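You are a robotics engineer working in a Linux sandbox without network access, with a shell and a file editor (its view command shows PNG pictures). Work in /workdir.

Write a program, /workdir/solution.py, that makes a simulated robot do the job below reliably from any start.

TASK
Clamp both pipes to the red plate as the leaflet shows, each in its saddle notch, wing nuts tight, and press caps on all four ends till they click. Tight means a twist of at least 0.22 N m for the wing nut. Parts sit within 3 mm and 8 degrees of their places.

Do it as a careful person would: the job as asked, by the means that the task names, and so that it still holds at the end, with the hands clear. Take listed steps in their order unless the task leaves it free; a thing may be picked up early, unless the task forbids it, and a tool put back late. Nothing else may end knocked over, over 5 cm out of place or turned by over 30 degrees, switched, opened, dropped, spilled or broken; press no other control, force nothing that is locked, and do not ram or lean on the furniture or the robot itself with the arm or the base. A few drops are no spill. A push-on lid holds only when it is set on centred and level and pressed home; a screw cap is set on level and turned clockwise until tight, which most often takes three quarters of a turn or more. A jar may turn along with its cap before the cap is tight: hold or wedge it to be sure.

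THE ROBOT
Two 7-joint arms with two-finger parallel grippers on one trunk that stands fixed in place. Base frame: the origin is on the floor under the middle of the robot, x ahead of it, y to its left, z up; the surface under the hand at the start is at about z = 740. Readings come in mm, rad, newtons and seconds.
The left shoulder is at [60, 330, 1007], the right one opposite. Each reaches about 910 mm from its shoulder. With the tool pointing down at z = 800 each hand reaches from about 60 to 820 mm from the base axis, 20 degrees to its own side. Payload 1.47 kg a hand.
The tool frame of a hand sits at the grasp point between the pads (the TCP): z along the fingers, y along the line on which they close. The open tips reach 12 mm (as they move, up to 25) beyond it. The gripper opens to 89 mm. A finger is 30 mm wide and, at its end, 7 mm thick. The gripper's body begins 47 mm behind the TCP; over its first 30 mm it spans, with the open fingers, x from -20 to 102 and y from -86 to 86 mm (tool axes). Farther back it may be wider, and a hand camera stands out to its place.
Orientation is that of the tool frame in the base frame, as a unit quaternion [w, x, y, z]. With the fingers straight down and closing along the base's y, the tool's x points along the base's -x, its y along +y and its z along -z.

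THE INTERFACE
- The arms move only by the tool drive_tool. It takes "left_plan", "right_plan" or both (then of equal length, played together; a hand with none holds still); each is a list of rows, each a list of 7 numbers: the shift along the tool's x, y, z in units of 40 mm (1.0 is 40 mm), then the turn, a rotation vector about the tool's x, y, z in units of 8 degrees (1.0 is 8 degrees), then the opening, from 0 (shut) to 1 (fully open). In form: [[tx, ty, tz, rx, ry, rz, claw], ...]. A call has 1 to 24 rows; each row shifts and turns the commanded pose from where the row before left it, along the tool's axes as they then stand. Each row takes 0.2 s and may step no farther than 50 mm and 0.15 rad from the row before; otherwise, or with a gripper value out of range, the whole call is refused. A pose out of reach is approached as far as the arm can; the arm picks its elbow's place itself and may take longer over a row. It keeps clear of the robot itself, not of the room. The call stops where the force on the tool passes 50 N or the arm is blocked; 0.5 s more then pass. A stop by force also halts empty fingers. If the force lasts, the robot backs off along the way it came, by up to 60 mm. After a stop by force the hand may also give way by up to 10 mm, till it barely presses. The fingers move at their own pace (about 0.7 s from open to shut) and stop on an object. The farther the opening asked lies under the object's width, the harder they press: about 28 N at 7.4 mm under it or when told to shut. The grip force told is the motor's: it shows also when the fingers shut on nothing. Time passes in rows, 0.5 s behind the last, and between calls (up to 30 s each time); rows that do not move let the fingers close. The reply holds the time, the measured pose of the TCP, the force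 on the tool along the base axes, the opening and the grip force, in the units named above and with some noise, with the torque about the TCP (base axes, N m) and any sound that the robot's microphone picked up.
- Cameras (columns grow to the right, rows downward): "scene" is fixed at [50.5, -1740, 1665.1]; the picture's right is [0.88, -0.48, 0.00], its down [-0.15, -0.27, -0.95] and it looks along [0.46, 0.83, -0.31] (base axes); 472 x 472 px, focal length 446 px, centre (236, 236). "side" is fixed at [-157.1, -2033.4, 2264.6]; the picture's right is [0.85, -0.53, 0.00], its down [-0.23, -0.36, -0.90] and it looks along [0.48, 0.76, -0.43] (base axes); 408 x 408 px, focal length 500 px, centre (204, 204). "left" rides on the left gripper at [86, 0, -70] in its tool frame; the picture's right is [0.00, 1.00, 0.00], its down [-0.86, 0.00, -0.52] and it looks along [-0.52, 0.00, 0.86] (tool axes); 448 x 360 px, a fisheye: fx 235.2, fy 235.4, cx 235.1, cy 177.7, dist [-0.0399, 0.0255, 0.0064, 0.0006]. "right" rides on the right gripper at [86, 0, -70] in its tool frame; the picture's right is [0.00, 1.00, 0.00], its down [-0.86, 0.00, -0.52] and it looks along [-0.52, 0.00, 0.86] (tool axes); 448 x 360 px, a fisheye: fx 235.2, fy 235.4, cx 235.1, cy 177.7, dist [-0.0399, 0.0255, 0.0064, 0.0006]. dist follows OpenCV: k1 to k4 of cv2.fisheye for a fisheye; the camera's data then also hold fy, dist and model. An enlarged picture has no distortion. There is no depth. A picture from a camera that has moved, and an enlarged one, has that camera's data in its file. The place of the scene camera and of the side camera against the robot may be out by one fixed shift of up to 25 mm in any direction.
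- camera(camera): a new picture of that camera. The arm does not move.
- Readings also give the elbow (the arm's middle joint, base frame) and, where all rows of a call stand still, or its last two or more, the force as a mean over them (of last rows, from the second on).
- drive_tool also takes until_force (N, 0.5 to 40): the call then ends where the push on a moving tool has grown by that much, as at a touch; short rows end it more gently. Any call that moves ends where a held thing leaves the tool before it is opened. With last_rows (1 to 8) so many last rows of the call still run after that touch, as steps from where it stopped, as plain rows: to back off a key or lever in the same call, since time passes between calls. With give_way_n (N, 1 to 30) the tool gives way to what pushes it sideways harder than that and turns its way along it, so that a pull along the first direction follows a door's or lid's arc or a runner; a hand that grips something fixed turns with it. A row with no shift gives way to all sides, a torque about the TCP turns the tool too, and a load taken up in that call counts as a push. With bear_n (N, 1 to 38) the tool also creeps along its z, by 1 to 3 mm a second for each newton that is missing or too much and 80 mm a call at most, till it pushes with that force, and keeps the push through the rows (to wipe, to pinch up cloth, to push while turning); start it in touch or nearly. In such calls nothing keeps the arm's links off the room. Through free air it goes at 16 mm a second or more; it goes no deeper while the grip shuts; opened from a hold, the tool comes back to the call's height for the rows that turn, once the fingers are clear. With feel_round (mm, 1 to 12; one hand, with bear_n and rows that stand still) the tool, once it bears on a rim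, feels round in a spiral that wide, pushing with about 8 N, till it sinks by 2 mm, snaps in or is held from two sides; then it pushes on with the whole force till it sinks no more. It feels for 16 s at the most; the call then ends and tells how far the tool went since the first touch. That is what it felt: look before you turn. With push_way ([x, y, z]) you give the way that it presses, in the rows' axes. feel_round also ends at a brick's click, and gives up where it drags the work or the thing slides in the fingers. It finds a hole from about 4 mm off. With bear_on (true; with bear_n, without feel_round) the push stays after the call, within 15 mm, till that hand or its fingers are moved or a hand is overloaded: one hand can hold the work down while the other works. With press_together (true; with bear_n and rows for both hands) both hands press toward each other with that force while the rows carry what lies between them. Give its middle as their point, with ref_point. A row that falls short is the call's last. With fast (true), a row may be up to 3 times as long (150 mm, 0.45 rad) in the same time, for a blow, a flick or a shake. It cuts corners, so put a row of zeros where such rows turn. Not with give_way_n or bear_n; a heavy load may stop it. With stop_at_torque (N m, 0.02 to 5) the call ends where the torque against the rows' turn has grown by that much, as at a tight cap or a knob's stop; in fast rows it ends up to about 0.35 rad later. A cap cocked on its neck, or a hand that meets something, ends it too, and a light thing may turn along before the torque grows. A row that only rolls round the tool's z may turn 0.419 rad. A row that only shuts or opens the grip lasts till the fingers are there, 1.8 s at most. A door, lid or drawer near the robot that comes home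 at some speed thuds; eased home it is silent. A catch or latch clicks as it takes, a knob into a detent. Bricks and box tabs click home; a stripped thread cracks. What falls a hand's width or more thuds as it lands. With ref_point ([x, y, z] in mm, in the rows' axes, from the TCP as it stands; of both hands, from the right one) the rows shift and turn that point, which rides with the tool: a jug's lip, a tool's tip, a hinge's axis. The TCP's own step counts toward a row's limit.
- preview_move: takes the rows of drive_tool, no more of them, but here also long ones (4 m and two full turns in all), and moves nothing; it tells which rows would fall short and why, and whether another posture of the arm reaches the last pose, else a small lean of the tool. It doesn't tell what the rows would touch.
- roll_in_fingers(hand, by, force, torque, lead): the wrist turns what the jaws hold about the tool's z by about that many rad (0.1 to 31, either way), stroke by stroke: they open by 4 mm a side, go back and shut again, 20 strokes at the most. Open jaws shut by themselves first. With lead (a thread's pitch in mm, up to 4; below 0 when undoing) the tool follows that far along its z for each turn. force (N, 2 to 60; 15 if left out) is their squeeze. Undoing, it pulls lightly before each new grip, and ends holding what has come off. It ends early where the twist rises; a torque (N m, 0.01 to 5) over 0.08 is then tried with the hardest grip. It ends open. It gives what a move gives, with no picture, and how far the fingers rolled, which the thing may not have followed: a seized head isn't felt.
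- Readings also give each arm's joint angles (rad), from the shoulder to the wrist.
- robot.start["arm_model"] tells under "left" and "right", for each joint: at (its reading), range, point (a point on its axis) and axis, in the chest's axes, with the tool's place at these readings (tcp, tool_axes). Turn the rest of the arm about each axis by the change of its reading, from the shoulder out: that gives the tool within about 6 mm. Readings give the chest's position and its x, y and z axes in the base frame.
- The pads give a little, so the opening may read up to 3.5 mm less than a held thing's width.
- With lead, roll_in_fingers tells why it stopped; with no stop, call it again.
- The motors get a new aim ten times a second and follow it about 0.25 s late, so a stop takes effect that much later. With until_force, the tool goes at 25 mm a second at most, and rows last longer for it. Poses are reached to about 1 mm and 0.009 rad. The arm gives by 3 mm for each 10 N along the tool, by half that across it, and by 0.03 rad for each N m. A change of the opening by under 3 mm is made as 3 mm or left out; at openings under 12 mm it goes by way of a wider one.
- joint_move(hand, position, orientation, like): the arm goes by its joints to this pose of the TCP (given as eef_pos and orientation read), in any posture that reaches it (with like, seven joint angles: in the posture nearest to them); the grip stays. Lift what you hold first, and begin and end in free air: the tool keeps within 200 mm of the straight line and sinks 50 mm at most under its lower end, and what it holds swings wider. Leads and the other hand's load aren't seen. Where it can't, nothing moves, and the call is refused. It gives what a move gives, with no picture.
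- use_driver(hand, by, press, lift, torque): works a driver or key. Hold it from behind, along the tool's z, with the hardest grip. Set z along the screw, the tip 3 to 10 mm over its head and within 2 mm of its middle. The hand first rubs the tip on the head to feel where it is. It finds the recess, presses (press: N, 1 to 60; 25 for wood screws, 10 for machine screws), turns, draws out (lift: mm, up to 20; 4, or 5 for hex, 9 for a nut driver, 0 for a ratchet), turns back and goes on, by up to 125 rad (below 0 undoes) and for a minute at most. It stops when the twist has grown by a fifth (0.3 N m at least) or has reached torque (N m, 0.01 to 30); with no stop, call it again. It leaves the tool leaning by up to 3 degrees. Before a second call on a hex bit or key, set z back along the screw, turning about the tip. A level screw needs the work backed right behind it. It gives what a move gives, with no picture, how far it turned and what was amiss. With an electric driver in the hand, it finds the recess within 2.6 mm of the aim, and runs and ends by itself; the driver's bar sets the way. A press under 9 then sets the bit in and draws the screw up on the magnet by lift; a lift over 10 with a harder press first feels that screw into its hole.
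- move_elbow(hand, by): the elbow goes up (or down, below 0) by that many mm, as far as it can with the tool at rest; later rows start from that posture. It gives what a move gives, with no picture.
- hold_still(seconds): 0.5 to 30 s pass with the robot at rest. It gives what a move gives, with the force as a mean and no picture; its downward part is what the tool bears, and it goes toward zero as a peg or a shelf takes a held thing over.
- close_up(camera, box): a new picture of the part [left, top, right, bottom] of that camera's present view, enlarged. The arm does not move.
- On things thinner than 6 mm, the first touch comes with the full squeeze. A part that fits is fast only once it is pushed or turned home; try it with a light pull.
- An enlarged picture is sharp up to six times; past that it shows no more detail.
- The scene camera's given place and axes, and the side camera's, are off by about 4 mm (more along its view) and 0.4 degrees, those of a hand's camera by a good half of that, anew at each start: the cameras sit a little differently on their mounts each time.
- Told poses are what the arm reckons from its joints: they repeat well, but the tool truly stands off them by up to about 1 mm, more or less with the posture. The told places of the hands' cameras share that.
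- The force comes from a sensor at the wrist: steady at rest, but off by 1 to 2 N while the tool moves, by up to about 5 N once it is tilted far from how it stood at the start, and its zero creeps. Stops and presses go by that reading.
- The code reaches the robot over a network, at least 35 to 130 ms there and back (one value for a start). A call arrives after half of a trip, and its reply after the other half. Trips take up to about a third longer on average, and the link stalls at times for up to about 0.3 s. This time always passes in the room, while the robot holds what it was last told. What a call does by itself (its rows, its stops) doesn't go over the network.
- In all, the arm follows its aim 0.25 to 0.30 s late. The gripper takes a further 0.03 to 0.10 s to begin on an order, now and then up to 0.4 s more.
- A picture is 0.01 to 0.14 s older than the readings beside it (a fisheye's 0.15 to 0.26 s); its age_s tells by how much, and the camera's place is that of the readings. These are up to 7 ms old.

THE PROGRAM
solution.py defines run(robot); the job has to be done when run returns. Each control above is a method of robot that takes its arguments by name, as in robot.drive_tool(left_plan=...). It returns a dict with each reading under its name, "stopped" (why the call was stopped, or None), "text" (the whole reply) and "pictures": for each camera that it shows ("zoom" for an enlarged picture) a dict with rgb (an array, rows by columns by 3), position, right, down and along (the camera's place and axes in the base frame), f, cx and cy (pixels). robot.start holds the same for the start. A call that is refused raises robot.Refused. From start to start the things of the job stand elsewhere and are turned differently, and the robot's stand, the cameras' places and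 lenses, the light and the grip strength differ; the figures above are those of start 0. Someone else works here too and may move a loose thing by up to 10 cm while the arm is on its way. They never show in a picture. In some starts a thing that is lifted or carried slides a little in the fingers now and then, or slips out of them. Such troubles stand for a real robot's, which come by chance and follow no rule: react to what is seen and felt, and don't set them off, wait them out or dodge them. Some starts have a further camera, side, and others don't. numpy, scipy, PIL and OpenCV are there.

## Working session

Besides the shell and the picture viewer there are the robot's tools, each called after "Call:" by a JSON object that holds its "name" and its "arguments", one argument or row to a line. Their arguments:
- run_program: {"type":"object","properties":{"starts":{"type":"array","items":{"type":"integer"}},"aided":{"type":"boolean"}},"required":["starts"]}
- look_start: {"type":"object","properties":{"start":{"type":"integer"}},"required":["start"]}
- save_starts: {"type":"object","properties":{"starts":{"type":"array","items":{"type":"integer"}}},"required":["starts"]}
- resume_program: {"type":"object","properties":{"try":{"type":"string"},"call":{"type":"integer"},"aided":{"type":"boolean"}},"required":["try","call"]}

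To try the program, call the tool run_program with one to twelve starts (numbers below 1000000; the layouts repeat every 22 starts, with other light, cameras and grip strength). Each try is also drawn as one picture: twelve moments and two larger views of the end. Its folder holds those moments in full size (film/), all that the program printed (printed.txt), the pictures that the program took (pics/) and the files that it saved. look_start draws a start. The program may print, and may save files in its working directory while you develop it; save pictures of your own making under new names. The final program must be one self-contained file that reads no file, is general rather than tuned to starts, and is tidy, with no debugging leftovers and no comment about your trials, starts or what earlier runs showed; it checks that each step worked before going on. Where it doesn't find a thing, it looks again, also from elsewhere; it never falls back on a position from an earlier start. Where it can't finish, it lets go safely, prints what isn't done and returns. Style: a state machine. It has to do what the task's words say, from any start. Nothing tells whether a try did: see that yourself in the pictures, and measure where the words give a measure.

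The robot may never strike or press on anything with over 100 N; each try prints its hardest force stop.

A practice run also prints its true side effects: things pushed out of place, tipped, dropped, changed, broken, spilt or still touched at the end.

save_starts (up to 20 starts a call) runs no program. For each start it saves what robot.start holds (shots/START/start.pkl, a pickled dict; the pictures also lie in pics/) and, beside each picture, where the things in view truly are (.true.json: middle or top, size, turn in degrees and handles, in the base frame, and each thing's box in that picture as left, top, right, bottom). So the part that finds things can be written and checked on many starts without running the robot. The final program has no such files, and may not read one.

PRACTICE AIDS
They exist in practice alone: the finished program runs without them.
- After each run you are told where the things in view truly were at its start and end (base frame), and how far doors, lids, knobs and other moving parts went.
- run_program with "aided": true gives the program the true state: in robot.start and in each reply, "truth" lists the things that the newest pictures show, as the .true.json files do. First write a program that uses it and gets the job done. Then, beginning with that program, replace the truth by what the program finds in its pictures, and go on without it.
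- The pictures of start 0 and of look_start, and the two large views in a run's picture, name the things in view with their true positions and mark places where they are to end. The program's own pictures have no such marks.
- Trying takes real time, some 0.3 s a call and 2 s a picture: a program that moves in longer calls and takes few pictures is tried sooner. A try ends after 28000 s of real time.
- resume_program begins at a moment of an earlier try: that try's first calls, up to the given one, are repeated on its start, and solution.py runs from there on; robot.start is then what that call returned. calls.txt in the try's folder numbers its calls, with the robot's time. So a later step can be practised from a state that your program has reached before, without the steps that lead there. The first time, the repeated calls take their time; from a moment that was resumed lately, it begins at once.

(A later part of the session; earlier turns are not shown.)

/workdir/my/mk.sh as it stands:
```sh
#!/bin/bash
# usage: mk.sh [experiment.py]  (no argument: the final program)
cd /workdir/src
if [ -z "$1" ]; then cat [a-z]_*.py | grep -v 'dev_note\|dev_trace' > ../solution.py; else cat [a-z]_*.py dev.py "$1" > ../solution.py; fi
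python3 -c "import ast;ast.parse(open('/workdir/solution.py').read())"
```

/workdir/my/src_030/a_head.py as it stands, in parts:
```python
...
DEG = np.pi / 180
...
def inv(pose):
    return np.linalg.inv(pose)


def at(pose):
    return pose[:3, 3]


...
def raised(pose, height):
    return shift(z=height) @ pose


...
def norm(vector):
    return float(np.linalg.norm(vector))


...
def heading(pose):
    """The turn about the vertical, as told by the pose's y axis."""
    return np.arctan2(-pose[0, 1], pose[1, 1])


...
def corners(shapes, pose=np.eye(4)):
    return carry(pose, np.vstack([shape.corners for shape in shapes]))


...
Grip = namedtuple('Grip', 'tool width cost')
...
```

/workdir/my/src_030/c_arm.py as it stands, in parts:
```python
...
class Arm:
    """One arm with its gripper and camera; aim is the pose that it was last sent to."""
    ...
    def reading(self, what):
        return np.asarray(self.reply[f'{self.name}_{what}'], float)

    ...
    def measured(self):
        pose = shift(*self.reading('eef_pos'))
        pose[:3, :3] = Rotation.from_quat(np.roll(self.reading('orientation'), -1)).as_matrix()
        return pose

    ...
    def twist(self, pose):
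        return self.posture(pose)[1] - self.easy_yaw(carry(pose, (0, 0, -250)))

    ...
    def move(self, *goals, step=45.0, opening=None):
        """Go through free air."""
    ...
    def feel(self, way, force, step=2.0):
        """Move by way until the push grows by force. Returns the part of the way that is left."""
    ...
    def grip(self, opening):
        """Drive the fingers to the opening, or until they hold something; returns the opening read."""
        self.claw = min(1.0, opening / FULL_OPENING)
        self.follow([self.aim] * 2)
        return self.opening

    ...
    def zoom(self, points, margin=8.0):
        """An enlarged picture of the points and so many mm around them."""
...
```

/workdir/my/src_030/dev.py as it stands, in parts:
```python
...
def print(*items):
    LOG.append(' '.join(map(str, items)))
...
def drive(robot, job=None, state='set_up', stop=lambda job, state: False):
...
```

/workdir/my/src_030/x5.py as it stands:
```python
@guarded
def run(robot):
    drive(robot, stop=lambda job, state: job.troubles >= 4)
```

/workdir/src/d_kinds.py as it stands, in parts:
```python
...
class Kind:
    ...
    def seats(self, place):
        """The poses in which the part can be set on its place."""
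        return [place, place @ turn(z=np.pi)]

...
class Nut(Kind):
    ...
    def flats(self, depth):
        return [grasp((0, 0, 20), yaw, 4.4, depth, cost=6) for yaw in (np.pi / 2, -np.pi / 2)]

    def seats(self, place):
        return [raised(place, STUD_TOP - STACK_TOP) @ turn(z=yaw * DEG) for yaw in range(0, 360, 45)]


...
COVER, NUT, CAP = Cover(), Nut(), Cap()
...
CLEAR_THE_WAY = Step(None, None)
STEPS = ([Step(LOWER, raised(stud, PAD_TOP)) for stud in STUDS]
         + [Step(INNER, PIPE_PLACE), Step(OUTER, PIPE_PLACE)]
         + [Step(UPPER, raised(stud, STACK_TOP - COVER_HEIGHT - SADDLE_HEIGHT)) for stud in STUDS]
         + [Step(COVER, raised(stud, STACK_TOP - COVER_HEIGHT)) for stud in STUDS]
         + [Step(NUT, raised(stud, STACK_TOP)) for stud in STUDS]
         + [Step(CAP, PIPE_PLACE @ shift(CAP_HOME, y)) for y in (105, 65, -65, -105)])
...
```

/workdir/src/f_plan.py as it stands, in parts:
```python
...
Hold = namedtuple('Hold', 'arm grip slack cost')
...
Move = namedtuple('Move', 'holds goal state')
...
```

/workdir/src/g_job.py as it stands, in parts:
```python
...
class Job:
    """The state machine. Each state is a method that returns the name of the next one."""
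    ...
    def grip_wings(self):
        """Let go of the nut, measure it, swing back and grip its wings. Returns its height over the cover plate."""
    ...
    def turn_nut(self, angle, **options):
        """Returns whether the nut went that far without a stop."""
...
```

```bash
cd /workdir; bash my/mk.sh x5.py; cat src/dev.py; cat my/nuts.py; cat my/ed.py; cat my/f.sh
```

```text
# ================================================================ DEV ONLY
import pickle, time
np.set_printoptions(precision=2, suppress=True, linewidth=170)
TILES = []
_align = align
def tile(view, items, label=''):
    im = np.ascontiguousarray(view.rgb[:, :, ::-1])
    for shape, seen in items:
        p, n = silhouette(view, shape, seen)
        ok = view.shows(carry(view.pose @ seen, p), 0.7) if shape.colour != 'dark' else np.ones(len(p), bool)
        for q, o in zip(view.pixels(carry(seen, p)), ok):
            cv2.circle(im, tuple(np.round(q * 4).astype(int)), 3, (255, 0, 255) if o else (255, 128, 0), -1, cv2.LINE_AA, 2)
    cv2.putText(im, f'{len(TILES)} {label}', (3, 15), 0, 0.5, (0, 255, 255), 1)
    TILES.append(im)
QUIET = [False]
def align(sightings, placing, slack, reaches, within=0.6):
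    x, s = _align(sightings, placing, slack, reaches, within)
    if QUIET[0] or not len(reaches): return x, s
    by = {}
    for (v, sh), seen in zip(sightings, placing(x)):
        by.setdefault(id(v), (v, []))[1].append((sh, seen))
    for v, items in by.values():
        tile(v, items, f'{s:.2f}')
    return x, s
def flush(cols=5, per=20, s=0.8):
    for k in range(0, len(TILES), per):
        ims = [cv2.resize(i, None, fx=s, fy=s, interpolation=cv2.INTER_AREA) for i in TILES[k:k + per]]
        w = int(449 * s) + 1
        M = np.zeros((((len(ims) + cols - 1) // cols) * w, cols * w, 3), np.uint8)
        for j, i in enumerate(ims):
            r, c = divmod(j, cols); i = i[:w, :w]; M[r * w:r * w + i.shape[0], c * w:c * w + i.shape[1]] = i
        cv2.imwrite(f'tiles{k // per:02d}.png', M)
class Counter:
    def __init__(s, robot): s.robot = robot; s.n = 0; s.start = robot.start; s.Refused = robot.Refused
    def __getattr__(s, k):
        f = getattr(s.robot, k)
        def g(**kw):
            s.n += 1; r = f(**kw); s.last = r; return r
        return g
def snap(robot, cam, point, half, label=''):
    c = robot.start['pictures'][cam]; d = np.asarray(point) - c['position']
    u = c['cx'] + c['f'] * (d @ c['right']) / (d @ c['along']); v = c['cy'] + c['f'] * (d @ c['down']) / (d @ c['along'])
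    a = max(25, half * c['f'] / norm(d))
    im = robot.close_up(camera=cam, box=[int(max(0, u - a)), int(max(0, v - a)), int(u + a), int(v + a)])['pictures']['zoom']['rgb'][:, :, ::-1].copy()
    cv2.putText(im, f'{len(TILES)} {label}', (3, 15), 0, 0.5, (0, 255, 255), 1); TILES.append(im)
def ft(arm, label=''):
    arm.rest(0.6); r = arm.reply
    print(label, 'F', np.array(r.get(arm.name + '_mean force', r[arm.name + '_contact_force'])), 'T', np.array(r[arm.name + '_ft_torque']).round(3).tolist(), 'w', arm.opening, 'g', r[arm.name + '_grasp_force'], 'p', at(arm.measured()))
def show(T): return f'{at(T)} rv {rotvec(T) / DEG}'

import io
def _classes(): return {k: v for k, v in globals().items() if isinstance(v, (type, Kind)) and getattr(v, '__module__', None) == Trouble.__module__}
def dump(obj, path, robot):
    names = {id(v): k for k, v in _classes().items()}; names[id(robot)] = 'robot'
    memo = {}; table = []
    def enc(o):
        if id(o) in names: return ('@g', names[id(o)])
        if isinstance(o, tuple) and hasattr(o, '_fields'): return ('@n', type(o).__name__, [enc(v) for v in o])
        if isinstance(o, (list, tuple, set)): return ('@l', type(o).__name__, [enc(v) for v in o])
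        if isinstance(o, dict): return ('@d', [(enc(k), enc(v)) for k, v in o.items() if k != 'pictures'])
        if id(type(o)) in names:
            if id(o) not in memo:
                memo[id(o)] = len(table); table.append(None)
                table[memo[id(o)]] = (type(o).__name__, {k: enc({} if k == 'layers' else v) for k, v in o.__dict__.items()})
            return ('@o', memo[id(o)])
        return ('@v', o)
    root = enc(obj); pickle.dump((root, table), open(path, 'wb'))
def restore(path, robot):
    root, table = pickle.load(open(path, 'rb')); G = globals(); objs = [object.__new__(G[n]) for n, _ in table]
    def dec(e):
        if e[0] == '@g': return robot if e[1] == 'robot' else G[e[1]]
        if e[0] == '@n': return G[e[1]](*[dec(v) for v in e[2]])
        if e[0] == '@l': return {'list': list, 'tuple': tuple, 'set': set}[e[1]](dec(v) for v in e[2])
        if e[0] == '@d': return {dec(k): dec(v) for k, v in e[1]}
        if e[0] == '@o': return objs[e[1]]
        return e[1]
    for o, (_, d) in zip(objs, table): o.__dict__.update({k: dec(v) for k, v in d.items()})
    return dec(root)
COL = {'lower saddle': (255, 0, 0), 'upper saddle': (255, 255, 0), 'inner pipe': (255, 0, 255), 'outer pipe': (255, 0, 255), 'cover plate': (0, 0, 255), 'wing nut': (0, 255, 0), 'cap': (255, 255, 255)}
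def drawn(bench, v):
    im = np.ascontiguousarray(v.rgb[:, :, ::-1])
    for part in bench.loose:
        for sh in part.kind.shapes:
            p, n = silhouette(v, sh, inv(v.pose) @ part.pose)
            for q in v.project(carry(part.pose, p)): cv2.circle(im, tuple(np.round(q).astype(int)), 1, COL[part.kind.name], -1)
    for q in v.project(bench.leaflet[::7]): cv2.circle(im, tuple(np.round(q).astype(int)), 0, (0, 128, 255), -1)
    return im

import traceback, builtins
LOG = []
def print(*items):
    LOG.append(' '.join(map(str, items)))
def summary():
    open('log.txt', 'w').write('\n'.join(LOG) + '\n')
    lines = [l[:110] for l in LOG if l[:1] not in ' [']
    builtins.print('\n'.join(lines if len(lines) < 9 else lines[:4] + ['...'] + lines[-4:]))
def guarded(body):
    def run(robot):
        robot = Counter(robot)
        try: body(robot)
        except Exception as e:
            tb = traceback.extract_tb(e.__traceback__); print('EXC', type(e).__name__, str(e)[:200], [f'{f.name}:{f.lineno}' for f in tb[-4:]])
        finally: flush(**FLUSH); summary()
    return run
FLUSH = {}

def dev_note(*items):
    out = []; mats = [i for i in items if isinstance(i, np.ndarray) and i.shape == (4, 4)]
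    for i in items:
        if isinstance(i, np.ndarray) and i.shape == (4, 4):
            if i is mats[0]: out.append(f'd {at(i) - at(mats[1])} r {rotvec(i @ inv(mats[1])) / DEG}' if len(mats) > 1 else show(i))
        elif isinstance(i, float): out.append(f'{i:.2f}')
        else: out.append(str(i))
    print('   ', ' '.join(out))
def dev_trace(e):
    if not isinstance(e, Trouble):
        print('EXC', type(e).__name__, [f'{f.name}:{f.lineno}' for f in traceback.extract_tb(e.__traceback__)[-5:]])
def drive(robot, job=None, state='set_up', stop=lambda job, state: False):
    job = job or Job(robot); k = 0
    while state != 'end' and not stop(job, state):
        if state in ('choose', 'search', 'recover'):
            dump((job, state), f'job{robot.n + BASE[0]:04d}.pkl', robot)
        if state not in ('choose', 'inspect', 'check', 'screw', 'next_step'):
            extra = ''
            if state in ('take', 'drag'): extra = f"{job.part.kind.name} {at(job.part.pose).round()} tilt {tilt(job.part.pose) / DEG:.0f} {[(h.arm.name[0], int(h.grip.width), h.slack, round(float(h.cost), 1)) for h in job.move.holds]} > {job.move.state} {at(job.move.goal).round()} tilt {tilt(job.move.goal) / DEG:.0f}"
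            print(f'[{robot.n + BASE[0]} t{len(TILES)}] {state} {extra}')
        if state == 'check' and job.part.kind in PIPES: print('    joints', job.arm.reading('joint angles'))
        t0 = time.process_time(); was = state
        state = job.advance(state)
        if time.process_time() - t0 > 25: print('    cpu', was, round(time.process_time() - t0))
        if was == 'survey': print('    counts', [len(job.bench.parts(k)) for k in KINDS])
    dump((job, state), f'job{robot.n + BASE[0]:04d}.pkl', robot)
    print('STOP', robot.n + BASE[0], state, 'steps left', len(job.steps), 'skipped', len(job.skipped))
    return job
BASE = [0]
def resumed(robot, run, call):
    BASE[0] = call
    job, state = restore(f'/workdir/runs/{run}/job{call:04d}.pkl', robot)
    for arm in job.bench.arms:
        arm.reply = robot.start
        if gap(arm.aim, arm.measured())[0] > 1: print('resumed off by', arm.name, gap(arm.aim, arm.measured())[0]); arm.aim = arm.measured()
    return job, state
import re,glob,sys,numpy as np
for d in sorted(sum([glob.glob(f'/workdir/runs/{r}_start*') for r in sys.argv[1:]],[])):
    L=open(d+'/log.txt').read().split('\n'); out=[]
    for i,l in enumerate(L):
        m=re.match(r"\[.*take wing nut .*\[\('(\w)', (\d+),.*> start_nut \[\s*([-\d.]+)\s+([-\d.]+)",l)
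        if m: arm,w,x,y=m[1],int(m[2]),float(m[3]),float(m[4]); tq=[]; first=None; last=None; pressed=False
        if l.startswith('    press'): pressed=True
        m=re.match(r"    stroke (\d+) ([-\d.]+)",l)
        if m:
            last=int(m[1])
            if last==1 and first is None: first=float(m[2])
        m=re.match(r"    (?:\d+ )?(0\.\d+) (\d\.\d+)",l)
        if m: tq.append(float(m[1]))
        m=re.match(r"    check wing nut d .*r \[\s*\S+\s+\S+\s+([-\d.]+)",l)
        if m:
            easy=180+np.degrees(np.arctan2(y-(330 if arm=='l' else -330),x-60)); h1=easy+125-250+(90 if w<10 else 0)
            out.append(f"{arm}{w:2d} y{y:5.0f} h1 {first} n {last} part {(h1-float(m[1]))%180:4.0f} {'HARD' if len(tq)<4 and tq and max(tq)>0.6 else 'soft'} {'press' if pressed else ''}")
    print(d[-12:], ' | '.join(out))
def sub(p,*pairs):
    p='/workdir/src/'+p; s=open(p).read()
    for a,b in zip(pairs[::2],pairs[1::2]):
        assert s.count(a)==1,(p,a,s.count(a))
        s=s.replace(a,b)
    open(p,'w').write(s)
def between(p,a,b,new):
    p='/workdir/src/'+p; s=open(p).read()
    assert s.count(a)==1,(p,a,s.count(a))
    i=s.index(a); j=len(s) if b is None else s.index(b,i+1)
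    open(p,'w').write(s[:i]+new+s[j:])
#!/bin/bash
# f.sh run before after
grep -vE "^    (shove|zero|final|touch|hexagon|mouth|enter|joints)" /workdir/runs/$1/log.txt | cut -c1-190 | grep -B$2 -A$3 -E "^([a-z_]+:|EXC)"; echo ======
```

```bash
cd /workdir; for r in 033_start12 033_start27 034_start12 034_start27 035_start12 035_start27 036_start12 036_start27 036_start49; do echo "== $r"; grep -h "    P \|start_nut\|slip_on" runs/$r/log.txt | cut -c1-330; done
```

```text
== 033_start12
[102 t19] take wing nut [417. 164. 739.] tilt 0 [('l', 38, 14, 0.0)] > start_nut [511.  85. 815.] tilt 0
[108 t21] start_nut 
[220 t40] take wing nut [398.  -7. 739.] tilt 0 [('r', 38, 14, 0.0)] > start_nut [511. -84. 816.] tilt 0
[226 t42] start_nut 
== 033_start27
[102 t19] take wing nut [411.  22. 738.] tilt 0 [('l', 38, 14, 0.0)] > start_nut [560. 136. 815.] tilt 0
[108 t21] start_nut 
[215 t40] take wing nut [409.  20. 739.] tilt 0 [('r', 38, 14, 0.0)] > start_nut [560. -35. 815.] tilt 0
[221 t42] start_nut 
== 034_start12
[101 t19] take lower saddle [442. 386. 741.] tilt 0 [('l', 67, 14, 0.9)] > slip_on [511.  85. 769.] tilt 0
[107 t21] slip_on 
[123 t24] take lower saddle [468. 494. 741.] tilt 0 [('l', 67, 14, 0.0)] > slip_on [511. -85. 769.] tilt 0
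[129 t26] slip_on 
[200 t40] take upper saddle [419. 232. 741.] tilt 0 [('l', 67, 14, 0.0)] > slip_on [511.  85. 784.] tilt 0
[207 t42] slip_on 
[223 t45] take upper saddle [418. 310. 740.] tilt 0 [('l', 67, 14, 0.0)] > slip_on [511. -85. 784.] tilt 0
[229 t47] slip_on 
[245 t50] take cover plate [ 361. -169.  756.] tilt 0 [('l', 68, 14, 0.0)] > slip_on [511.  85. 797.] tilt 0
[252 t52] slip_on 
[267 t55] take cover plate [ 371. -216.  756.] tilt 0 [('l', 68, 14, 1.0)] > slip_on [511. -85. 797.] tilt 0
[273 t57] slip_on 
[288 t60] take wing nut [421. 164. 739.] tilt 0 [('l', 4, 14, 6.0)] > start_nut [511.  85. 815.] tilt 0
[294 t62] start_nut 
[419 t80] take wing nut [401.  -8. 739.] tilt 0 [('r', 38, 14, 4.9)] > start_nut [511. -84. 816.] tilt 0
[425 t82] start_nut 
== 034_start27
[121 t23] take lower saddle [417. 158. 740.] tilt 0 [('l', 67, 14, 0.0)] > slip_on [560. 136. 768.] tilt 0
[127 t25] slip_on 
[142 t28] take lower saddle [426. 482. 740.] tilt 0 [('l', 67, 14, 0.0)] > slip_on [560. -34. 768.] tilt 0
[148 t30] slip_on 
[279 t62] take upper saddle [438. 269. 740.] tilt 0 [('l', 67, 14, 0.0)] > slip_on [560. 136. 783.] tilt 0
[285 t64] slip_on 
[301 t67] take upper saddle [463. 386. 740.] tilt 0 [('l', 67, 14, 0.0)] > slip_on [560. -34. 783.] tilt 0
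[307 t69] slip_on 
[323 t72] take cover plate [ 481. -147.  756.] tilt 0 [('l', 68, 14, 1.3)] > slip_on [560. 136. 797.] tilt 0
[329 t74] slip_on 
[345 t77] take cover plate [ 472. -194.  756.] tilt 0 [('l', 68, 14, 2.2)] > slip_on [560. -34. 797.] tilt 0
[351 t79] slip_on 
[367 t82] take wing nut [411.  21. 738.] tilt 0 [('l', 38, 14, 0.0)] > start_nut [560. 136. 815.] tilt 0
[382 t85] take wing nut [390. -28. 738.] tilt 0 [('l', 38, 14, 0.0)] > start_nut [560. 136. 815.] tilt 0
[388 t87] start_nut 
[492 t102] take wing nut [492. 444. 739.] tilt 0 [('l', 38, 14, 0.0)] > start_nut [560. -34. 815.] tilt 0
[499 t104] start_nut 
== 035_start12
[103 t19] take lower saddle [442. 386. 740.] tilt 0 [('l', 67, 14, 1.0)] > slip_on [511.  86. 769.] tilt 0
[109 t21] slip_on 
[125 t24] take lower saddle [468. 494. 740.] tilt 0 [('l', 67, 14, 0.0)] > slip_on [511. -85. 769.] tilt 0
[132 t26] slip_on 
[148 t29] take upper saddle [419. 232. 741.] tilt 0 [('l', 67, 14, 0.0)] > slip_on [511.  86. 784.] tilt 0
[154 t31] slip_on 
[166 t33] take upper saddle [418. 310. 740.] tilt 0 [('l', 67, 14, 0.0)] > slip_on [511. -85. 784.] tilt 0
[172 t35] slip_on 
[185 t37] take cover plate [ 361. -169.  756.] tilt 0 [('l', 68, 14, 0.0)] > slip_on [511.  86. 797.] tilt 0
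[191 t39] slip_on 
[203 t41] take cover plate [ 371. -216.  756.] tilt 0 [('l', 68, 14, 1.0)] > slip_on [511. -85. 797.] tilt 0
[209 t43] slip_on 
[222 t45] take wing nut [421. 164. 739.] tilt 0 [('l', 38, 14, 0.0)] > start_nut [511.  86. 815.] tilt 0
[228 t47] start_nut 
    P gripped [('clamp', [511, 85, 777], -90, 0, [770, 784]), ('clamp', [511, 85, 790], 90, 180, [784, 797]), ('cover', [511, 85, 801], 90, 0, [799, 804])]
    P first -170 [0.7] 4.8 [-0.9 -1.1  0.4]
    P undo -171 [-0.12, -0.7, -0.74, -0.74, -0.7, -0.56, -0.51, -0.49] 4.5 [-0.4  0.3  0.3]
    P again -149 [0.4, 0.63] 4.5 [-0.1  0.1  0.1]
    P pressed -130 [0.24, 0.24, 0.35, 0.43, 0.42, 0.56] 4.5 [-12.    5.5  25.2]
    P after [('clamp', [511, 85, 777], -90, 0, [770, 784]), ('clamp', [511, 85, 790], 90, 180, [784, 797]), ('cover', [511, 85, 801], 90, 0, [799, 804])]
[362 t67] take wing nut [402.  -9. 739.] tilt 0 [('r', 38, 14, 0.0)] > start_nut [510. -84. 816.] tilt 0
[368 t69] start_nut 
    P gripped [('clamp', [511, -86, 777], 90, 0, [770, 784]), ('clamp', [511, -86, 790], 90, 180, [784, 797]), ('cover', [511, -86, 800], 90, 0, [797, 802]), ('wing ', [510, -85, 812], 69, 0, [802, 822])]
    P first -111 [0.71] 4.8 [ 0.4 -1.  -0.1]
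    P undo -113 [-0.1, -0.69, -0.72, -0.72, -0.63, -0.52, -0.47, -0.47] 4.5 [-1.  -1.   1.1]
    P again -91 [0.36, 0.61] 4.5 [-0.1  0.2  0. ]
    P pressed -71 [0.27, 0.29, 0.36, 0.4, 0.42, 0.48, 0.59] 4.5 [-10.4  -7.   24.4]
    P after [('clamp', [511, -86, 777], 90, 0, [770, 784]), ('clamp', [511, -86, 790], 90, 180, [784, 797]), ('cover', [511, -86, 800], 90, 0, [797, 802]), ('wing ', [510, -85, 812], 90, 0, [802, 822])]
== 035_start27
[124 t23] take lower saddle [417. 158. 740.] tilt 0 [('l', 67, 14, 0.0)] > slip_on [560. 136. 768.] tilt 0
[130 t25] slip_on 
[145 t28] take lower saddle [426. 482. 740.] tilt 0 [('l', 67, 14, 0.0)] > slip_on [560. -34. 768.] tilt 0
[151 t30] slip_on 
[169 t34] take upper saddle [438. 269. 740.] tilt 0 [('l', 67, 14, 0.0)] > slip_on [560. 136. 783.] tilt 0
[175 t36] slip_on 
[187 t38] take upper saddle [463. 386. 740.] tilt 0 [('l', 67, 14, 0.0)] > slip_on [560. -34. 783.] tilt 0
[194 t40] slip_on 
[207 t42] take cover plate [ 481. -147.  756.] tilt 0 [('l', 68, 14, 1.3)] > slip_on [560. 136. 797.] tilt 0
[213 t44] slip_on 
[229 t47] take cover plate [ 472. -194.  756.] tilt 0 [('l', 68, 14, 2.2)] > slip_on [560. -34. 797.] tilt 0
[235 t49] slip_on 
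[247 t51] take wing nut [412.  21. 738.] tilt 0 [('l', 38, 14, 0.0)] > start_nut [560. 136. 815.] tilt 0
[253 t53] start_nut 
    P gripped [('clamp', [560, 135, 777], 90, 0, [770, 784]), ('clamp', [560, 135, 790], 90, 180, [784, 797]), ('cover', [561, 136, 800], 90, 0, [797, 802]), ('wing ', [560, 135, 812], 18, 0, [802, 822])]
    P first -162 [0.65] 4.9 [ 0.2 -0.6 -0.2]
    P undo -164 [-0.14, -0.62, -0.7, -0.73, -0.73, -0.68, -0.54, -0.43] 4.3 [ 0.  -0.1 -0.3]
    P again -142 [0.46, 0.58] 4.3 [-1.1 -1.2 -0.3]
    P pressed -123 [0.25, 0.29, 0.29, 0.43, 0.45, 0.55] 4.3 [-13.4   4.2  24.6]
    P after [('clamp', [560, 135, 777], 90, 0, [770, 784]), ('clamp', [560, 135, 790], 90, 180, [784, 797]), ('cover', [561, 136, 800], 90, 0, [797, 802]), ('wing ', [560, 135, 812], 41, 0, [802, 822])]
[371 t69] take wing nut [493. 445. 739.] tilt 0 [('l', 38, 14, 0.0)] > start_nut [560. -34. 815.] tilt 0
[377 t71] start_nut 
    P gripped [('clamp', [560, -35, 777], -90, 0, [770, 784]), ('clamp', [561, -35, 790], -90, 180, [784, 797]), ('cover', [560, -35, 800], -90, 0, [797, 802]), ('wing ', [560, -35, 812], 4, 0, [802, 822])]
    P first -176 [0.47, 0.63] 4.9 [-1.  -1.2  0.1]
    P undo 180 [-0.21, -0.48, -0.46, -0.37, -0.34, -0.29, -0.24, -0.2] 4.1 [-0.2 -0.7 -0.3]
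    P again -158 [0.19, 0.32, 0.36, 0.34, 0.4, 0.41, 0.47, 0.65] 4.9 [ 0.  -1.4  0.4]
    P after [('clamp', [560, -35, 777], -90, 0, [770, 784]), ('clamp', [561, -35, 790], -90, 180, [784, 797]), ('cover', [560, -35, 800], -90, 0, [797, 802]), ('wing ', [560, -35, 812], 1, 0, [802, 822])]
== 036_start12
[102 t19] take lower saddle [442. 386. 740.] tilt 0 [('l', 30, 14, 1.0)] > slip_on [511.  85. 769.] tilt 0
[108 t21] slip_on 
[124 t24] take lower saddle [468. 494. 740.] tilt 0 [('l', 67, 14, 0.0)] > slip_on [511. -85. 769.] tilt 0
[130 t26] slip_on 
[200 t40] take upper saddle [419. 233. 740.] tilt 0 [('l', 67, 14, 0.0)] > slip_on [511.  85. 784.] tilt 0
[206 t42] slip_on 
[222 t45] take upper saddle [418. 310. 740.] tilt 0 [('l', 67, 14, 0.0)] > slip_on [511. -85. 784.] tilt 0
[228 t47] slip_on 
[244 t50] take cover plate [ 361. -169.  756.] tilt 0 [('l', 68, 14, 0.0)] > slip_on [511.  85. 797.] tilt 0
[250 t52] slip_on 
[265 t55] take cover plate [ 371. -216.  756.] tilt 0 [('l', 68, 14, 1.0)] > slip_on [511. -85. 797.] tilt 0
[271 t57] slip_on 
[287 t60] take wing nut [422. 165. 739.] tilt 0 [('l', 4, 14, 6.0)] > start_nut [511.  85. 815.] tilt 0
[293 t62] start_nut 
    P gripped [('clamp', [511, 85, 777], 90, 0, [770, 784]), ('clamp', [510, 85, 791], 90, 180, [784, 798]), ('cover', [511, 85, 800], 90, 0, [797, 803]), ('wing ', [510, 85, 812], -139, 0, [802, 823])]
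    P first -139 [0.33, 0.29, 0.38, 0.38, 0.4, 0.42, 0.55] 4.5 [ 0.5 -0.1  0.5]
    P after [('clamp', [511, 85, 777], 90, 0, [770, 784]), ('clamp', [510, 85, 791], 90, 180, [784, 798]), ('cover', [511, 85, 800], 90, 0, [797, 802]), ('wing ', [510, 85, 812], -158, 0, [802, 822])]
[411 t80] take wing nut [401.  -8. 739.] tilt 0 [('r', 38, 14, 3.3)] > start_nut [511. -84. 816.] tilt 0
[417 t82] start_nut 
    P gripped [('clamp', [511, -85, 777], 90, 0, [770, 784]), ('clamp', [510, -85, 791], 90, 180, [784, 798]), ('cover', [510, -85, 800], 90, 0, [797, 803]), ('wing ', [510, -85, 813], -150, 0, [802, 823])]
    P first -150 [0.27, 0.29, 0.32, 0.35, 0.4, 0.47, 0.51] 4.5 [ 1.7 -1.1 -0.1]
    P after [('clamp', [511, -85, 777], 90, 0, [770, 784]), ('clamp', [510, -85, 791], 90, 180, [784, 798]), ('cover', [510, -85, 800], 90, 0, [797, 803]), ('wing ', [510, -85, 812], -170, 0, [802, 823])]
== 036_start27
[122 t23] take lower saddle [417. 158. 740.] tilt 0 [('l', 67, 14, 0.0)] > slip_on [560. 136. 768.] tilt 0
[128 t25] slip_on 
[144 t28] take lower saddle [426. 482. 740.] tilt 0 [('l', 67, 14, 0.0)] > slip_on [560. -34. 768.] tilt 0
[150 t30] slip_on 
[294 t69] take upper saddle [438. 269. 740.] tilt 0 [('l', 67, 14, 0.0)] > slip_on [560. 136. 783.] tilt 0
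[301 t71] slip_on 
[316 t74] take upper saddle [463. 386. 740.] tilt 0 [('l', 67, 14, 0.0)] > slip_on [560. -34. 783.] tilt 0
[322 t76] slip_on 
[338 t79] take cover plate [ 481. -147.  756.] tilt 0 [('l', 68, 14, 1.3)] > slip_on [560. 136. 797.] tilt 0
[344 t81] slip_on 
[360 t84] take cover plate [ 472. -194.  756.] tilt 0 [('l', 68, 14, 2.2)] > slip_on [560. -34. 797.] tilt 0
[366 t86] slip_on 
[381 t89] take wing nut [412.  21. 738.] tilt 0 [('l', 38, 14, 0.0)] > start_nut [560. 136. 815.] tilt 0
[387 t91] start_nut 
    P gripped [('clamp', [560, 135, 777], 90, 0, [770, 784]), ('clamp', [560, 135, 791], 90, 180, [784, 798]), ('cover', [560, 135, 800], 90, 0, [797, 803]), ('wing ', [560, 135, 813], 155, 0, [802, 823])]
    P first -25 [0.28, 0.34, 0.34, 0.37, 0.38, 0.46, 0.45, 0.54] 4.3 [ 0.  -0.5 -0.2]
    P after [('clamp', [560, 135, 777], 90, 0, [770, 784]), ('clamp', [560, 135, 791], 90, 180, [784, 798]), ('cover', [560, 135, 800], 90, 0, [797, 802]), ('wing ', [560, 135, 812], 133, 0, [802, 822])]
[486 t106] take wing nut [492. 446. 739.] tilt 0 [('l', 38, 14, 0.0)] > start_nut [560. -34. 815.] tilt 0
[492 t108] start_nut 
    P gripped [('clamp', [561, -35, 777], -90, 0, [770, 784]), ('clamp', [561, -35, 791], -90, 180, [784, 798]), ('cover', [561, -35, 800], 90, 0, [797, 803]), ('wing ', [560, -35, 813], 148, 0, [803, 823])]
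    P first 148 [0.25, 0.25, 0.28, 0.33, 0.36, 0.41, 0.46, 0.52] 4.3 [-1.9  0.4  0.6]
    P after [('clamp', [561, -35, 777], -90, 0, [770, 784]), ('clamp', [561, -35, 791], -90, 180, [784, 798]), ('cover', [561, -36, 800], 90, 0, [797, 803]), ('wing ', [560, -35, 812], 126, 0, [802, 823])]
== 036_start49
[121 t23] take lower saddle [416. 158. 740.] tilt 0 [('l', 67, 14, 0.0)] > slip_on [560. 136. 769.] tilt 0
[127 t25] slip_on 
[142 t28] take lower saddle [425. 482. 740.] tilt 0 [('l', 67, 14, 0.0)] > slip_on [559. -34. 769.] tilt 0
[149 t30] slip_on 
[238 t48] take upper saddle [437. 269. 741.] tilt 0 [('l', 67, 14, 0.0)] > slip_on [560. 136. 784.] tilt 0
[244 t50] slip_on 
[259 t53] take upper saddle [463. 386. 740.] tilt 0 [('l', 67, 14, 0.0)] > slip_on [559. -34. 784.] tilt 0
[265 t55] slip_on 
[281 t59] take cover plate [ 480. -148.  757.] tilt 0 [('l', 68, 14, 1.2)] > slip_on [560. 136. 797.] tilt 0
[287 t61] slip_on 
[303 t65] take cover plate [ 471. -195.  757.] tilt 0 [('l', 68, 14, 2.1)] > slip_on [559. -34. 797.] tilt 0
[309 t67] slip_on 
[324 t71] take wing nut [407.  23. 739.] tilt 0 [('l', 38, 14, 0.0)] > start_nut [560. 136. 815.] tilt 0
[330 t73] start_nut 
    P gripped [('clamp', [561, 135, 777], 89, 0, [770, 784]), ('clamp', [561, 135, 791], 90, 180, [784, 798]), ('cover', [560, 135, 800], 90, 0, [797, 803]), ('wing ', [560, 135, 812], 149, 0, [802, 822])]
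    P first -31 [0.34, 0.39, 0.36, 0.45, 0.48, 0.49, 0.57] 4.5 [-0.2 -0.5  0.6]
    P after [('clamp', [561, 135, 777], 89, 0, [770, 784]), ('clamp', [561, 135, 791], 89, 180, [784, 798]), ('cover', [560, 135, 800], 90, 0, [797, 802]), ('wing ', [560, 135, 812], 129, 0, [802, 822])]
[430 t88] take wing nut [492. 445. 740.] tilt 0 [('l', 38, 14, 0.0)] > start_nut [559. -34. 815.] tilt 0
[436 t90] start_nut 
    P gripped [('clamp', [560, -35, 777], -91, 0, [770, 784]), ('clamp', [561, -35, 791], -90, 180, [784, 798]), ('cover', [560, -35, 800], 90, 0, [798, 803]), ('wing ', [560, -35, 813], 152, 0, [803, 823])]
    P first 152 [0.64] 4.8 [-1.4 -0.7  0.5]
    P undo 150 [0.02, -0.21, -0.16, -0.16, -0.17, -0.13, -0.13, -0.13] 4.0 [ 1.3 -3.   0.2]
    P again 172 [0.1, 0.1, 0.13, 0.15, 0.15, 0.16, 0.2, 0.63] 4.8 [ 0.  -0.3  0.1]
    P pressed 173 [0.12, 0.17, 0.18, 0.23, 0.19, 0.25, 0.23, 0.4, 0.64] 6.0 [-9.   5.9 23.4]
    P after [('clamp', [560, -35, 777], -91, 0, [770, 784]), ('clamp', [561, -35, 791], -91, 180, [784, 798]), ('cover', [560, -35, 800], 90, 0, [798, 803]), ('wing ', [560, -35, 813], 152, 0, [803, 823])]
```

```bash
cd /workdir; python3 my/nuts.py 029 031 032 033 034 035 036; cat my/nuts2.py; grep -A22 "start_nut $" runs/033_start12/log.txt | cut -c1-200 | head -70
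```

```text
/029_start10 l38 y   36 h1 6.95 n 11 part  172 soft  | r38 y -135 h1 7.7 n 11 part  165 soft 
/029_start11 l38 y   84 h1 7.34 n 11 part  167 soft  | r38 y  -85 h1 7.51 n 11 part  164 soft press
/029_start12 l 4 y   85 h1 6.74 n 11 part  171 soft  | r 4 y  -84 h1 6.43 n 11 part  113 HARD 
/029_start13 l38 y   36 h1 7.59 n 11 part  169 soft  | r 4 y -135 h1 6.94 n 11 part  161 soft 
/029_start14 l38 y   85 h1 7.43 n 11 part  174 soft  | r38 y  -85 h1 7.66 n 11 part  166 soft press
/029_start15 l38 y   33 h1 7.67 n 11 part  165 soft press | r38 y -135 h1 7.37 n 11 part  172 soft 
/029_start16 r38 y  -65 h1 7.11 n 11 part  170 soft  | r38 y -235 h1 7.38 n 11 part  164 soft press
/029_start19 l38 y   86 h1 7.09 n 11 part    2 soft  | l38 y  -84 h1 6.91 n 11 part  166 soft 
s/029_start5 l38 y  135 h1 7.51 n 11 part  167 soft  | r38 y  -36 h1 7.69 n 11 part  161 soft press
s/029_start7 l38 y   35 h1 7.59 n 11 part  169 soft  | r38 y -136 h1 7.29 n 11 part  164 soft 
s/029_start8 l38 y   35 h1 7.87 n 11 part  168 soft  | r 4 y -135 h1 6.86 n 11 part  163 soft 
s/029_start9 l38 y  134 h1 7.11 n 11 part  172 soft  | r38 y  -35 h1 7.85 n 13 part   50 soft 
/031_start18 l38 y   86 h1 7.29 n 12 part  176 soft  | r38 y  -84 h1 7.08 n 12 part  165 soft 
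/031_start20 l38 y   35 h1 7.57 n 12 part  170 soft  | r38 y -135 h1 7.21 n 12 part  161 soft 
/031_start21 l38 y   35 h1 7.24 n 12 part  170 soft  | r38 y -135 h1 6.88 n 12 part  163 soft 
/031_start22 l38 y   84 h1 7.82 n 12 part  169 soft  | r38 y  -85 h1 7.4 n 12 part  165 soft 
/031_start31 l38 y  136 h1 7.29 n 12 part  169 soft  | r38 y  -34 h1 7.5 n 12 part  174 soft press
/031_start34 l 4 y   85 h1 6.79 n 12 part  165 soft  | r 4 y  -85 h1 6.88 n 12 part  159 soft 
/031_start37 l38 y   35 h1 7.23 n 12 part  169 soft  | r38 y -135 h1 7.49 n 12 part  164 soft press
/031_start38 r38 y  -65 h1 7.52 n 12 part  169 soft  | r38 y -235 h1 8.07 n 12 part  160 soft 
/031_start39 r38 y  -15 h1 7.04 n 12 part  170 soft  | r38 y -185 h1 7.15 n 12 part  167 soft press
/031_start63 l38 y   85 h1 7.45 n 12 part  170 soft press | l38 y  -86 h1 7.82 n 12 part  165 soft 
032_start107 l38 y   86 h1 7.65 n 2 part  173 soft  | r38 y  -84 h1 7.76 n 12 part  165 soft press
/032_start23 
/032_start24 l 4 y  -14 h1 7.32 n 12 part  172 soft press | r38 y -185 h1 8.03 n 12 part  161 soft press
/032_start25 l38 y   84 h1 7.52 n 12 part  170 soft  | r 4 y  -86 h1 7.11 n 12 part  163 soft 
/032_start26 l38 y   36 h1 7.58 n 12 part  167 soft  | r38 y -135 h1 7.47 n 12 part  163 soft 
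/032_start27 l38 y  136 h1 7.43 n 12 part  168 soft  | l38 y  -34 h1 7.05 n 12 part  137 HARD 
/032_start28 r38 y  -66 h1 6.75 n 12 part  167 soft  | r38 y -236 h1 7.18 n 12 part  162 soft 
/032_start44 l38 y   83 h1 7.33 n 12 part  173 soft press | r38 y  -85 h1 7.51 n 12 part  164 soft 
/032_start60 r38 y  -66 h1 7.61 n 12 part  170 soft  | r38 y -236 h1 7.75 n 12 part  164 soft press
/032_start61 r 4 y  -15 h1 6.58 n 12 part  169 soft  | r38 y -185 h1 7.28 n 12 part  162 soft 
/032_start83 r 4 y  -13 h1 6.45 n 12 part  171 soft press | r38 y -184 h1 7.21 n 12 part  167 soft 
/032_start85 l38 y   85 h1 7.39 n 12 part  120 HARD  | r38 y  -85 h1 7.86 n 13 part  104 soft press
/033_start12 l38 y   85 h1 7.81 n 12 part  109 HARD press | r38 y  -84 h1 7.05 n 12 part  110 HARD 
/033_start27 l38 y  136 h1 7.64 n 12 part  111 HARD  | r38 y  -35 h1 7.99 n 12 part  110 HARD 
/034_start12 l 4 y   85 h1 7.99 n 12 part    6 soft  | r38 y  -84 h1 7.1 n 12 part  177 soft 
/034_start27 l38 y  136 h1 7.56 n 12 part    5 soft press | l38 y  -34 h1 7.36 n 12 part  110 HARD 
/035_start12 l38 y   86 h1 6.87 n 13 part   82 soft press | r38 y  -84 h1 7.4 n 13 part   84 soft press
/035_start27 l38 y  136 h1 7.56 n 13 part   83 soft press | l38 y  -34 h1 7.3 n 13 part  108 soft 
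/036_start12 l 4 y   85 h1 6.53 n 12 part    5 soft press | r38 y  -84 h1 6.89 n 12 part  163 soft 
/036_start27 l38 y  136 h1 7.74 n 12 part  171 soft  | l38 y  -34 h1 7.17 n 12 part  163 soft 
/036_start49 l38 y  136 h1 7.13 n 12 part  174 soft  | l38 y  -34 h1 7.36 n 12 part  137 soft press
import re,glob,sys,numpy as np
rows=[]
for d in sorted(sum([glob.glob(f'/workdir/runs/{r}_start*') for r in sys.argv[1:]],[])):
    L=open(d+'/log.txt').read().split('\n'); cov=[];up=[];nut=[];seat=None;arm=None
    for l in L:
        m=re.match(r"\[.*take .*\[\('(\w)', (\d+),",l)
        if m: arm=m[1]+m[2]
        m=re.match(r"    seat (\S+) \[(.*)\]",l)
        if m: seat=(float(m[1]),float(m[2].split()[2]))
        m=re.match(r"    check (cover plate|upper saddle) d \[(.*?)\]",l)
        if m: (cov if m[1][0]=='c' else up).append((arm,seat,[float(v) for v in m[2].split()]))
        if 'start_nut' in l and 'take' in l: tq=[]
        m=re.match(r"    (?:\d+ )?(0\.\d+) (\d\.\d+)",l)
        if m: tq.append(float(m[1]))
        m=re.match(r"    P first \S+ (\[.*?\])",l)
        if m: tq=eval(m[1])
        if l.startswith('    check wing'): nut.append((arm,'HARD' if len(tq)<3 and tq and max(tq)>0.6 else 'soft'))
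    for k in range(min(len(cov),len(up),len(nut))): rows.append((d[-11:],k,nut[k],up[k],cov[k]))
for r in rows:
    if r[2][1]=='HARD' or 'start27' in r[0] or 'start49' in r[0] or 'start12' in r[0]: print(*r)
z=np.array([r[4][2][2] for r in rows if r[2][1]=='soft']); print('soft cover z',np.percentile(z,[0,10,50,90,100]))
z=np.array([r[3][2][2] for r in rows if r[2][1]=='soft']); print('soft upper z',np.percentile(z,[0,10,50,90,100]))
[108 t21] start_nut 
    held wing nut d [ 0.11 -0.04  0.11] r [-0.  0.  0.] 0.99
    press ['stopped in row 2 (left hand): it sank and bears again, or is held from two sides; the commanded pose is now the measured one']
    stroke 1 7.81 0.99 d [-0.34 -0.5   1.18] r [-0.    0.    1.35]
    gw 7.81 []
    stroke 2 6.15 0.98 d [-0.51 -0.1  -1.66] r [ 0.   -0.   -0.13]
    gw 6.15 []
    gw 5.66 []
    short [-1.48  2.68 -0.71] 0.95 [-0.1 -0.1  0.1] [ 0.46  0.29  0.04  2.04 -0.02  0.82  2.56]
    gw 4.99 []
    gw 4.43 []
    gw 3.89 []
    gw 2.86 []
    gw 2.43 []
    gw 1.93 []
    stroke 10 1.14 0.98 d [-0.46 -0.06 -0.8 ] r [ 0.    0.   -0.18]
    gw 1.14 []
    stroke 11 0.72 0.98 d [-0.61  0.08 -0.42] r [ 0.    0.   -0.08]
    gw 0.72 []
[184 t33] tighten 
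    before []
    stroke 12 0.20 0.99 d [-0.38 -0.01  1.02] r [ 0.   -0.   -0.38]
    gw 0.2 []
--
[226 t42] start_nut 
    held wing nut d [0.16 0.02 0.15] r [-0.  0.  0.] 1.00
    stroke 1 7.05 1.00 d [ 0.24  0.14 -0.53] r [-0.   -0.    0.07]
    gw 7.05 []
    stroke 2 5.86 0.99 d [ 0.05  0.11 -1.2 ] r [0.   0.   0.36]
    gw 5.86 []
    gw 5.27 []
    gw 4.69 []
    gw 4.17 []
    gw 3.69 []
    gw 2.9 []
    gw 2.37 []
    gw 1.58 []
    stroke 10 0.90 0.98 d [ 0.1   0.05 -0.68] r [0.  0.  0.3]
    gw 0.9 []
    stroke 11 0.01 0.98 d [ 0.16 -0.1  -0.9 ] r [0.   0.   0.14]
    gw 0.01 []
[299 t54] tighten 
    before []
    stroke 12 -0.25 1.00 d [ 0.17 -0.37 -0.13] r [-0.    0.    0.76]
    gw -0.25 []
    gripped []
    0 0.73 4.8 [ 0.2 -1.   0.6] None []
```

```bash
cd /workdir; cat > src/x11.py <<'EOF'
class Counter(Counter):
    def __getattr__(s, k):
        f = getattr(s.robot, k)
        def g(**kw):
            s.n += 1; r = f(**kw); s.last = r
            if isinstance(r, dict) and r.get('truth'): s.__dict__['seen'] = r['truth']
            return r
        return g
def truth(job):
    t = job.arm.robot.__dict__.get('seen') or []
    return str([(e['name'][:5], e['centre'], e['yaw'], e['tilt'], e['foot_top_z']) for e in t if norm(np.array(e['centre'][:2]) - at(job.place)[:2]) < 10]).replace('.0', '')
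def profile(self, n, label, step=3, **o):
    arm, out = self.arm, []
    h0 = heading(arm.measured())
    for k in range(n):
        self.turn_nut(step * DEG, step=0.03, **o); out.append(float(arm.reading('ft_torque')[2]))
        if out[-1] > 0.45: break
    print('    P', label, round(h0 / DEG), out, arm.opening, arm.reading('contact_force'))
    return len(out) > 2 and out[-1] - out[-3] < 0.25
BACK = [False]
def wings_grip(self):
    return min((self.part.pose @ grip.tool for grip in NUT.flats(5.5)),
               key=lambda tool: abs(self.arm.twist(tool) - (-1 if BACK[0] else 1) * np.pi / 2))
Job.wings_grip = wings_grip
def undo(self, n):
    BACK[0] = True; hs = []
    for k in range(n):
        self.strokes = 5
        h = self.grip_wings(); self.turn_nut(-np.pi, step=0.41 if k else 0.14); hs.append((round(h, 1), float(self.arm.reading('ft_torque')[2])))
    BACK[0] = False; self.strokes = 5
    print('    P undone', hs)
STAGE = [0]
def tighten(self):
    arm = self.arm
    self.grip_wings()
    print('    P gripped', truth(self))
    soft = profile(self, 30, 'first')
    if not soft:
        profile(self, 5, 'undo', -3)
        STAGE[0] += 1
        if STAGE[0] == 1:
            undo(self, 5); return 'screw'
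        if STAGE[0] < 5:
            undo(self, 14)
            held = inv(arm.aim) @ self.part.pose
            left = arm.feel((0, 0, 25), 8, 2)
            print('    P lifted, left', left, arm.reading('contact_force'), arm.opening)
            if left > 1: return 'screw'
            self.held, self.width = held, arm.opening
            self.move = Move([Hold(arm, Grip(inv(held), 4.4, 0), 14, 0)], NUT.seats(self.place)[0], 'start_nut')
            return 'start_nut'
        profile(self, 30, 'again')
    STAGE[0] = 0
    arm.grip(50); arm.aim = arm.measured(); arm.move(raised(arm.aim, 10)); arm.zoom(corners(NUT.marks, self.part.pose)); print('    P after', truth(self)); arm.move(raised(arm.aim, 45), step=15)
    return 'check'
Job.tighten = tighten
_follow = Arm.follow
def follow(self, poses, **o):
    r = _follow(self, poses, **o)
    if o.get('bear_n') == 4 or o.get('until_force') == 3:
        print('    F', len(poses), o, at(self.measured()), round(heading(self.measured()) / DEG), self.reading('contact_force'), self.reading('ft_torque'), self.reply.get('heard'), self.reply['stopped'])
    return r
Arm.follow = follow
@guarded
def run(robot):
    job = Job(robot); job.steps = [CLEAR_THE_WAY] + [s for s in STEPS if s.kind is not CAP]
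    drive(robot, job, stop=lambda job, state: job.troubles >= 4)
EOF
bash my/mk.sh x11.py
```

```text
(no output)
```

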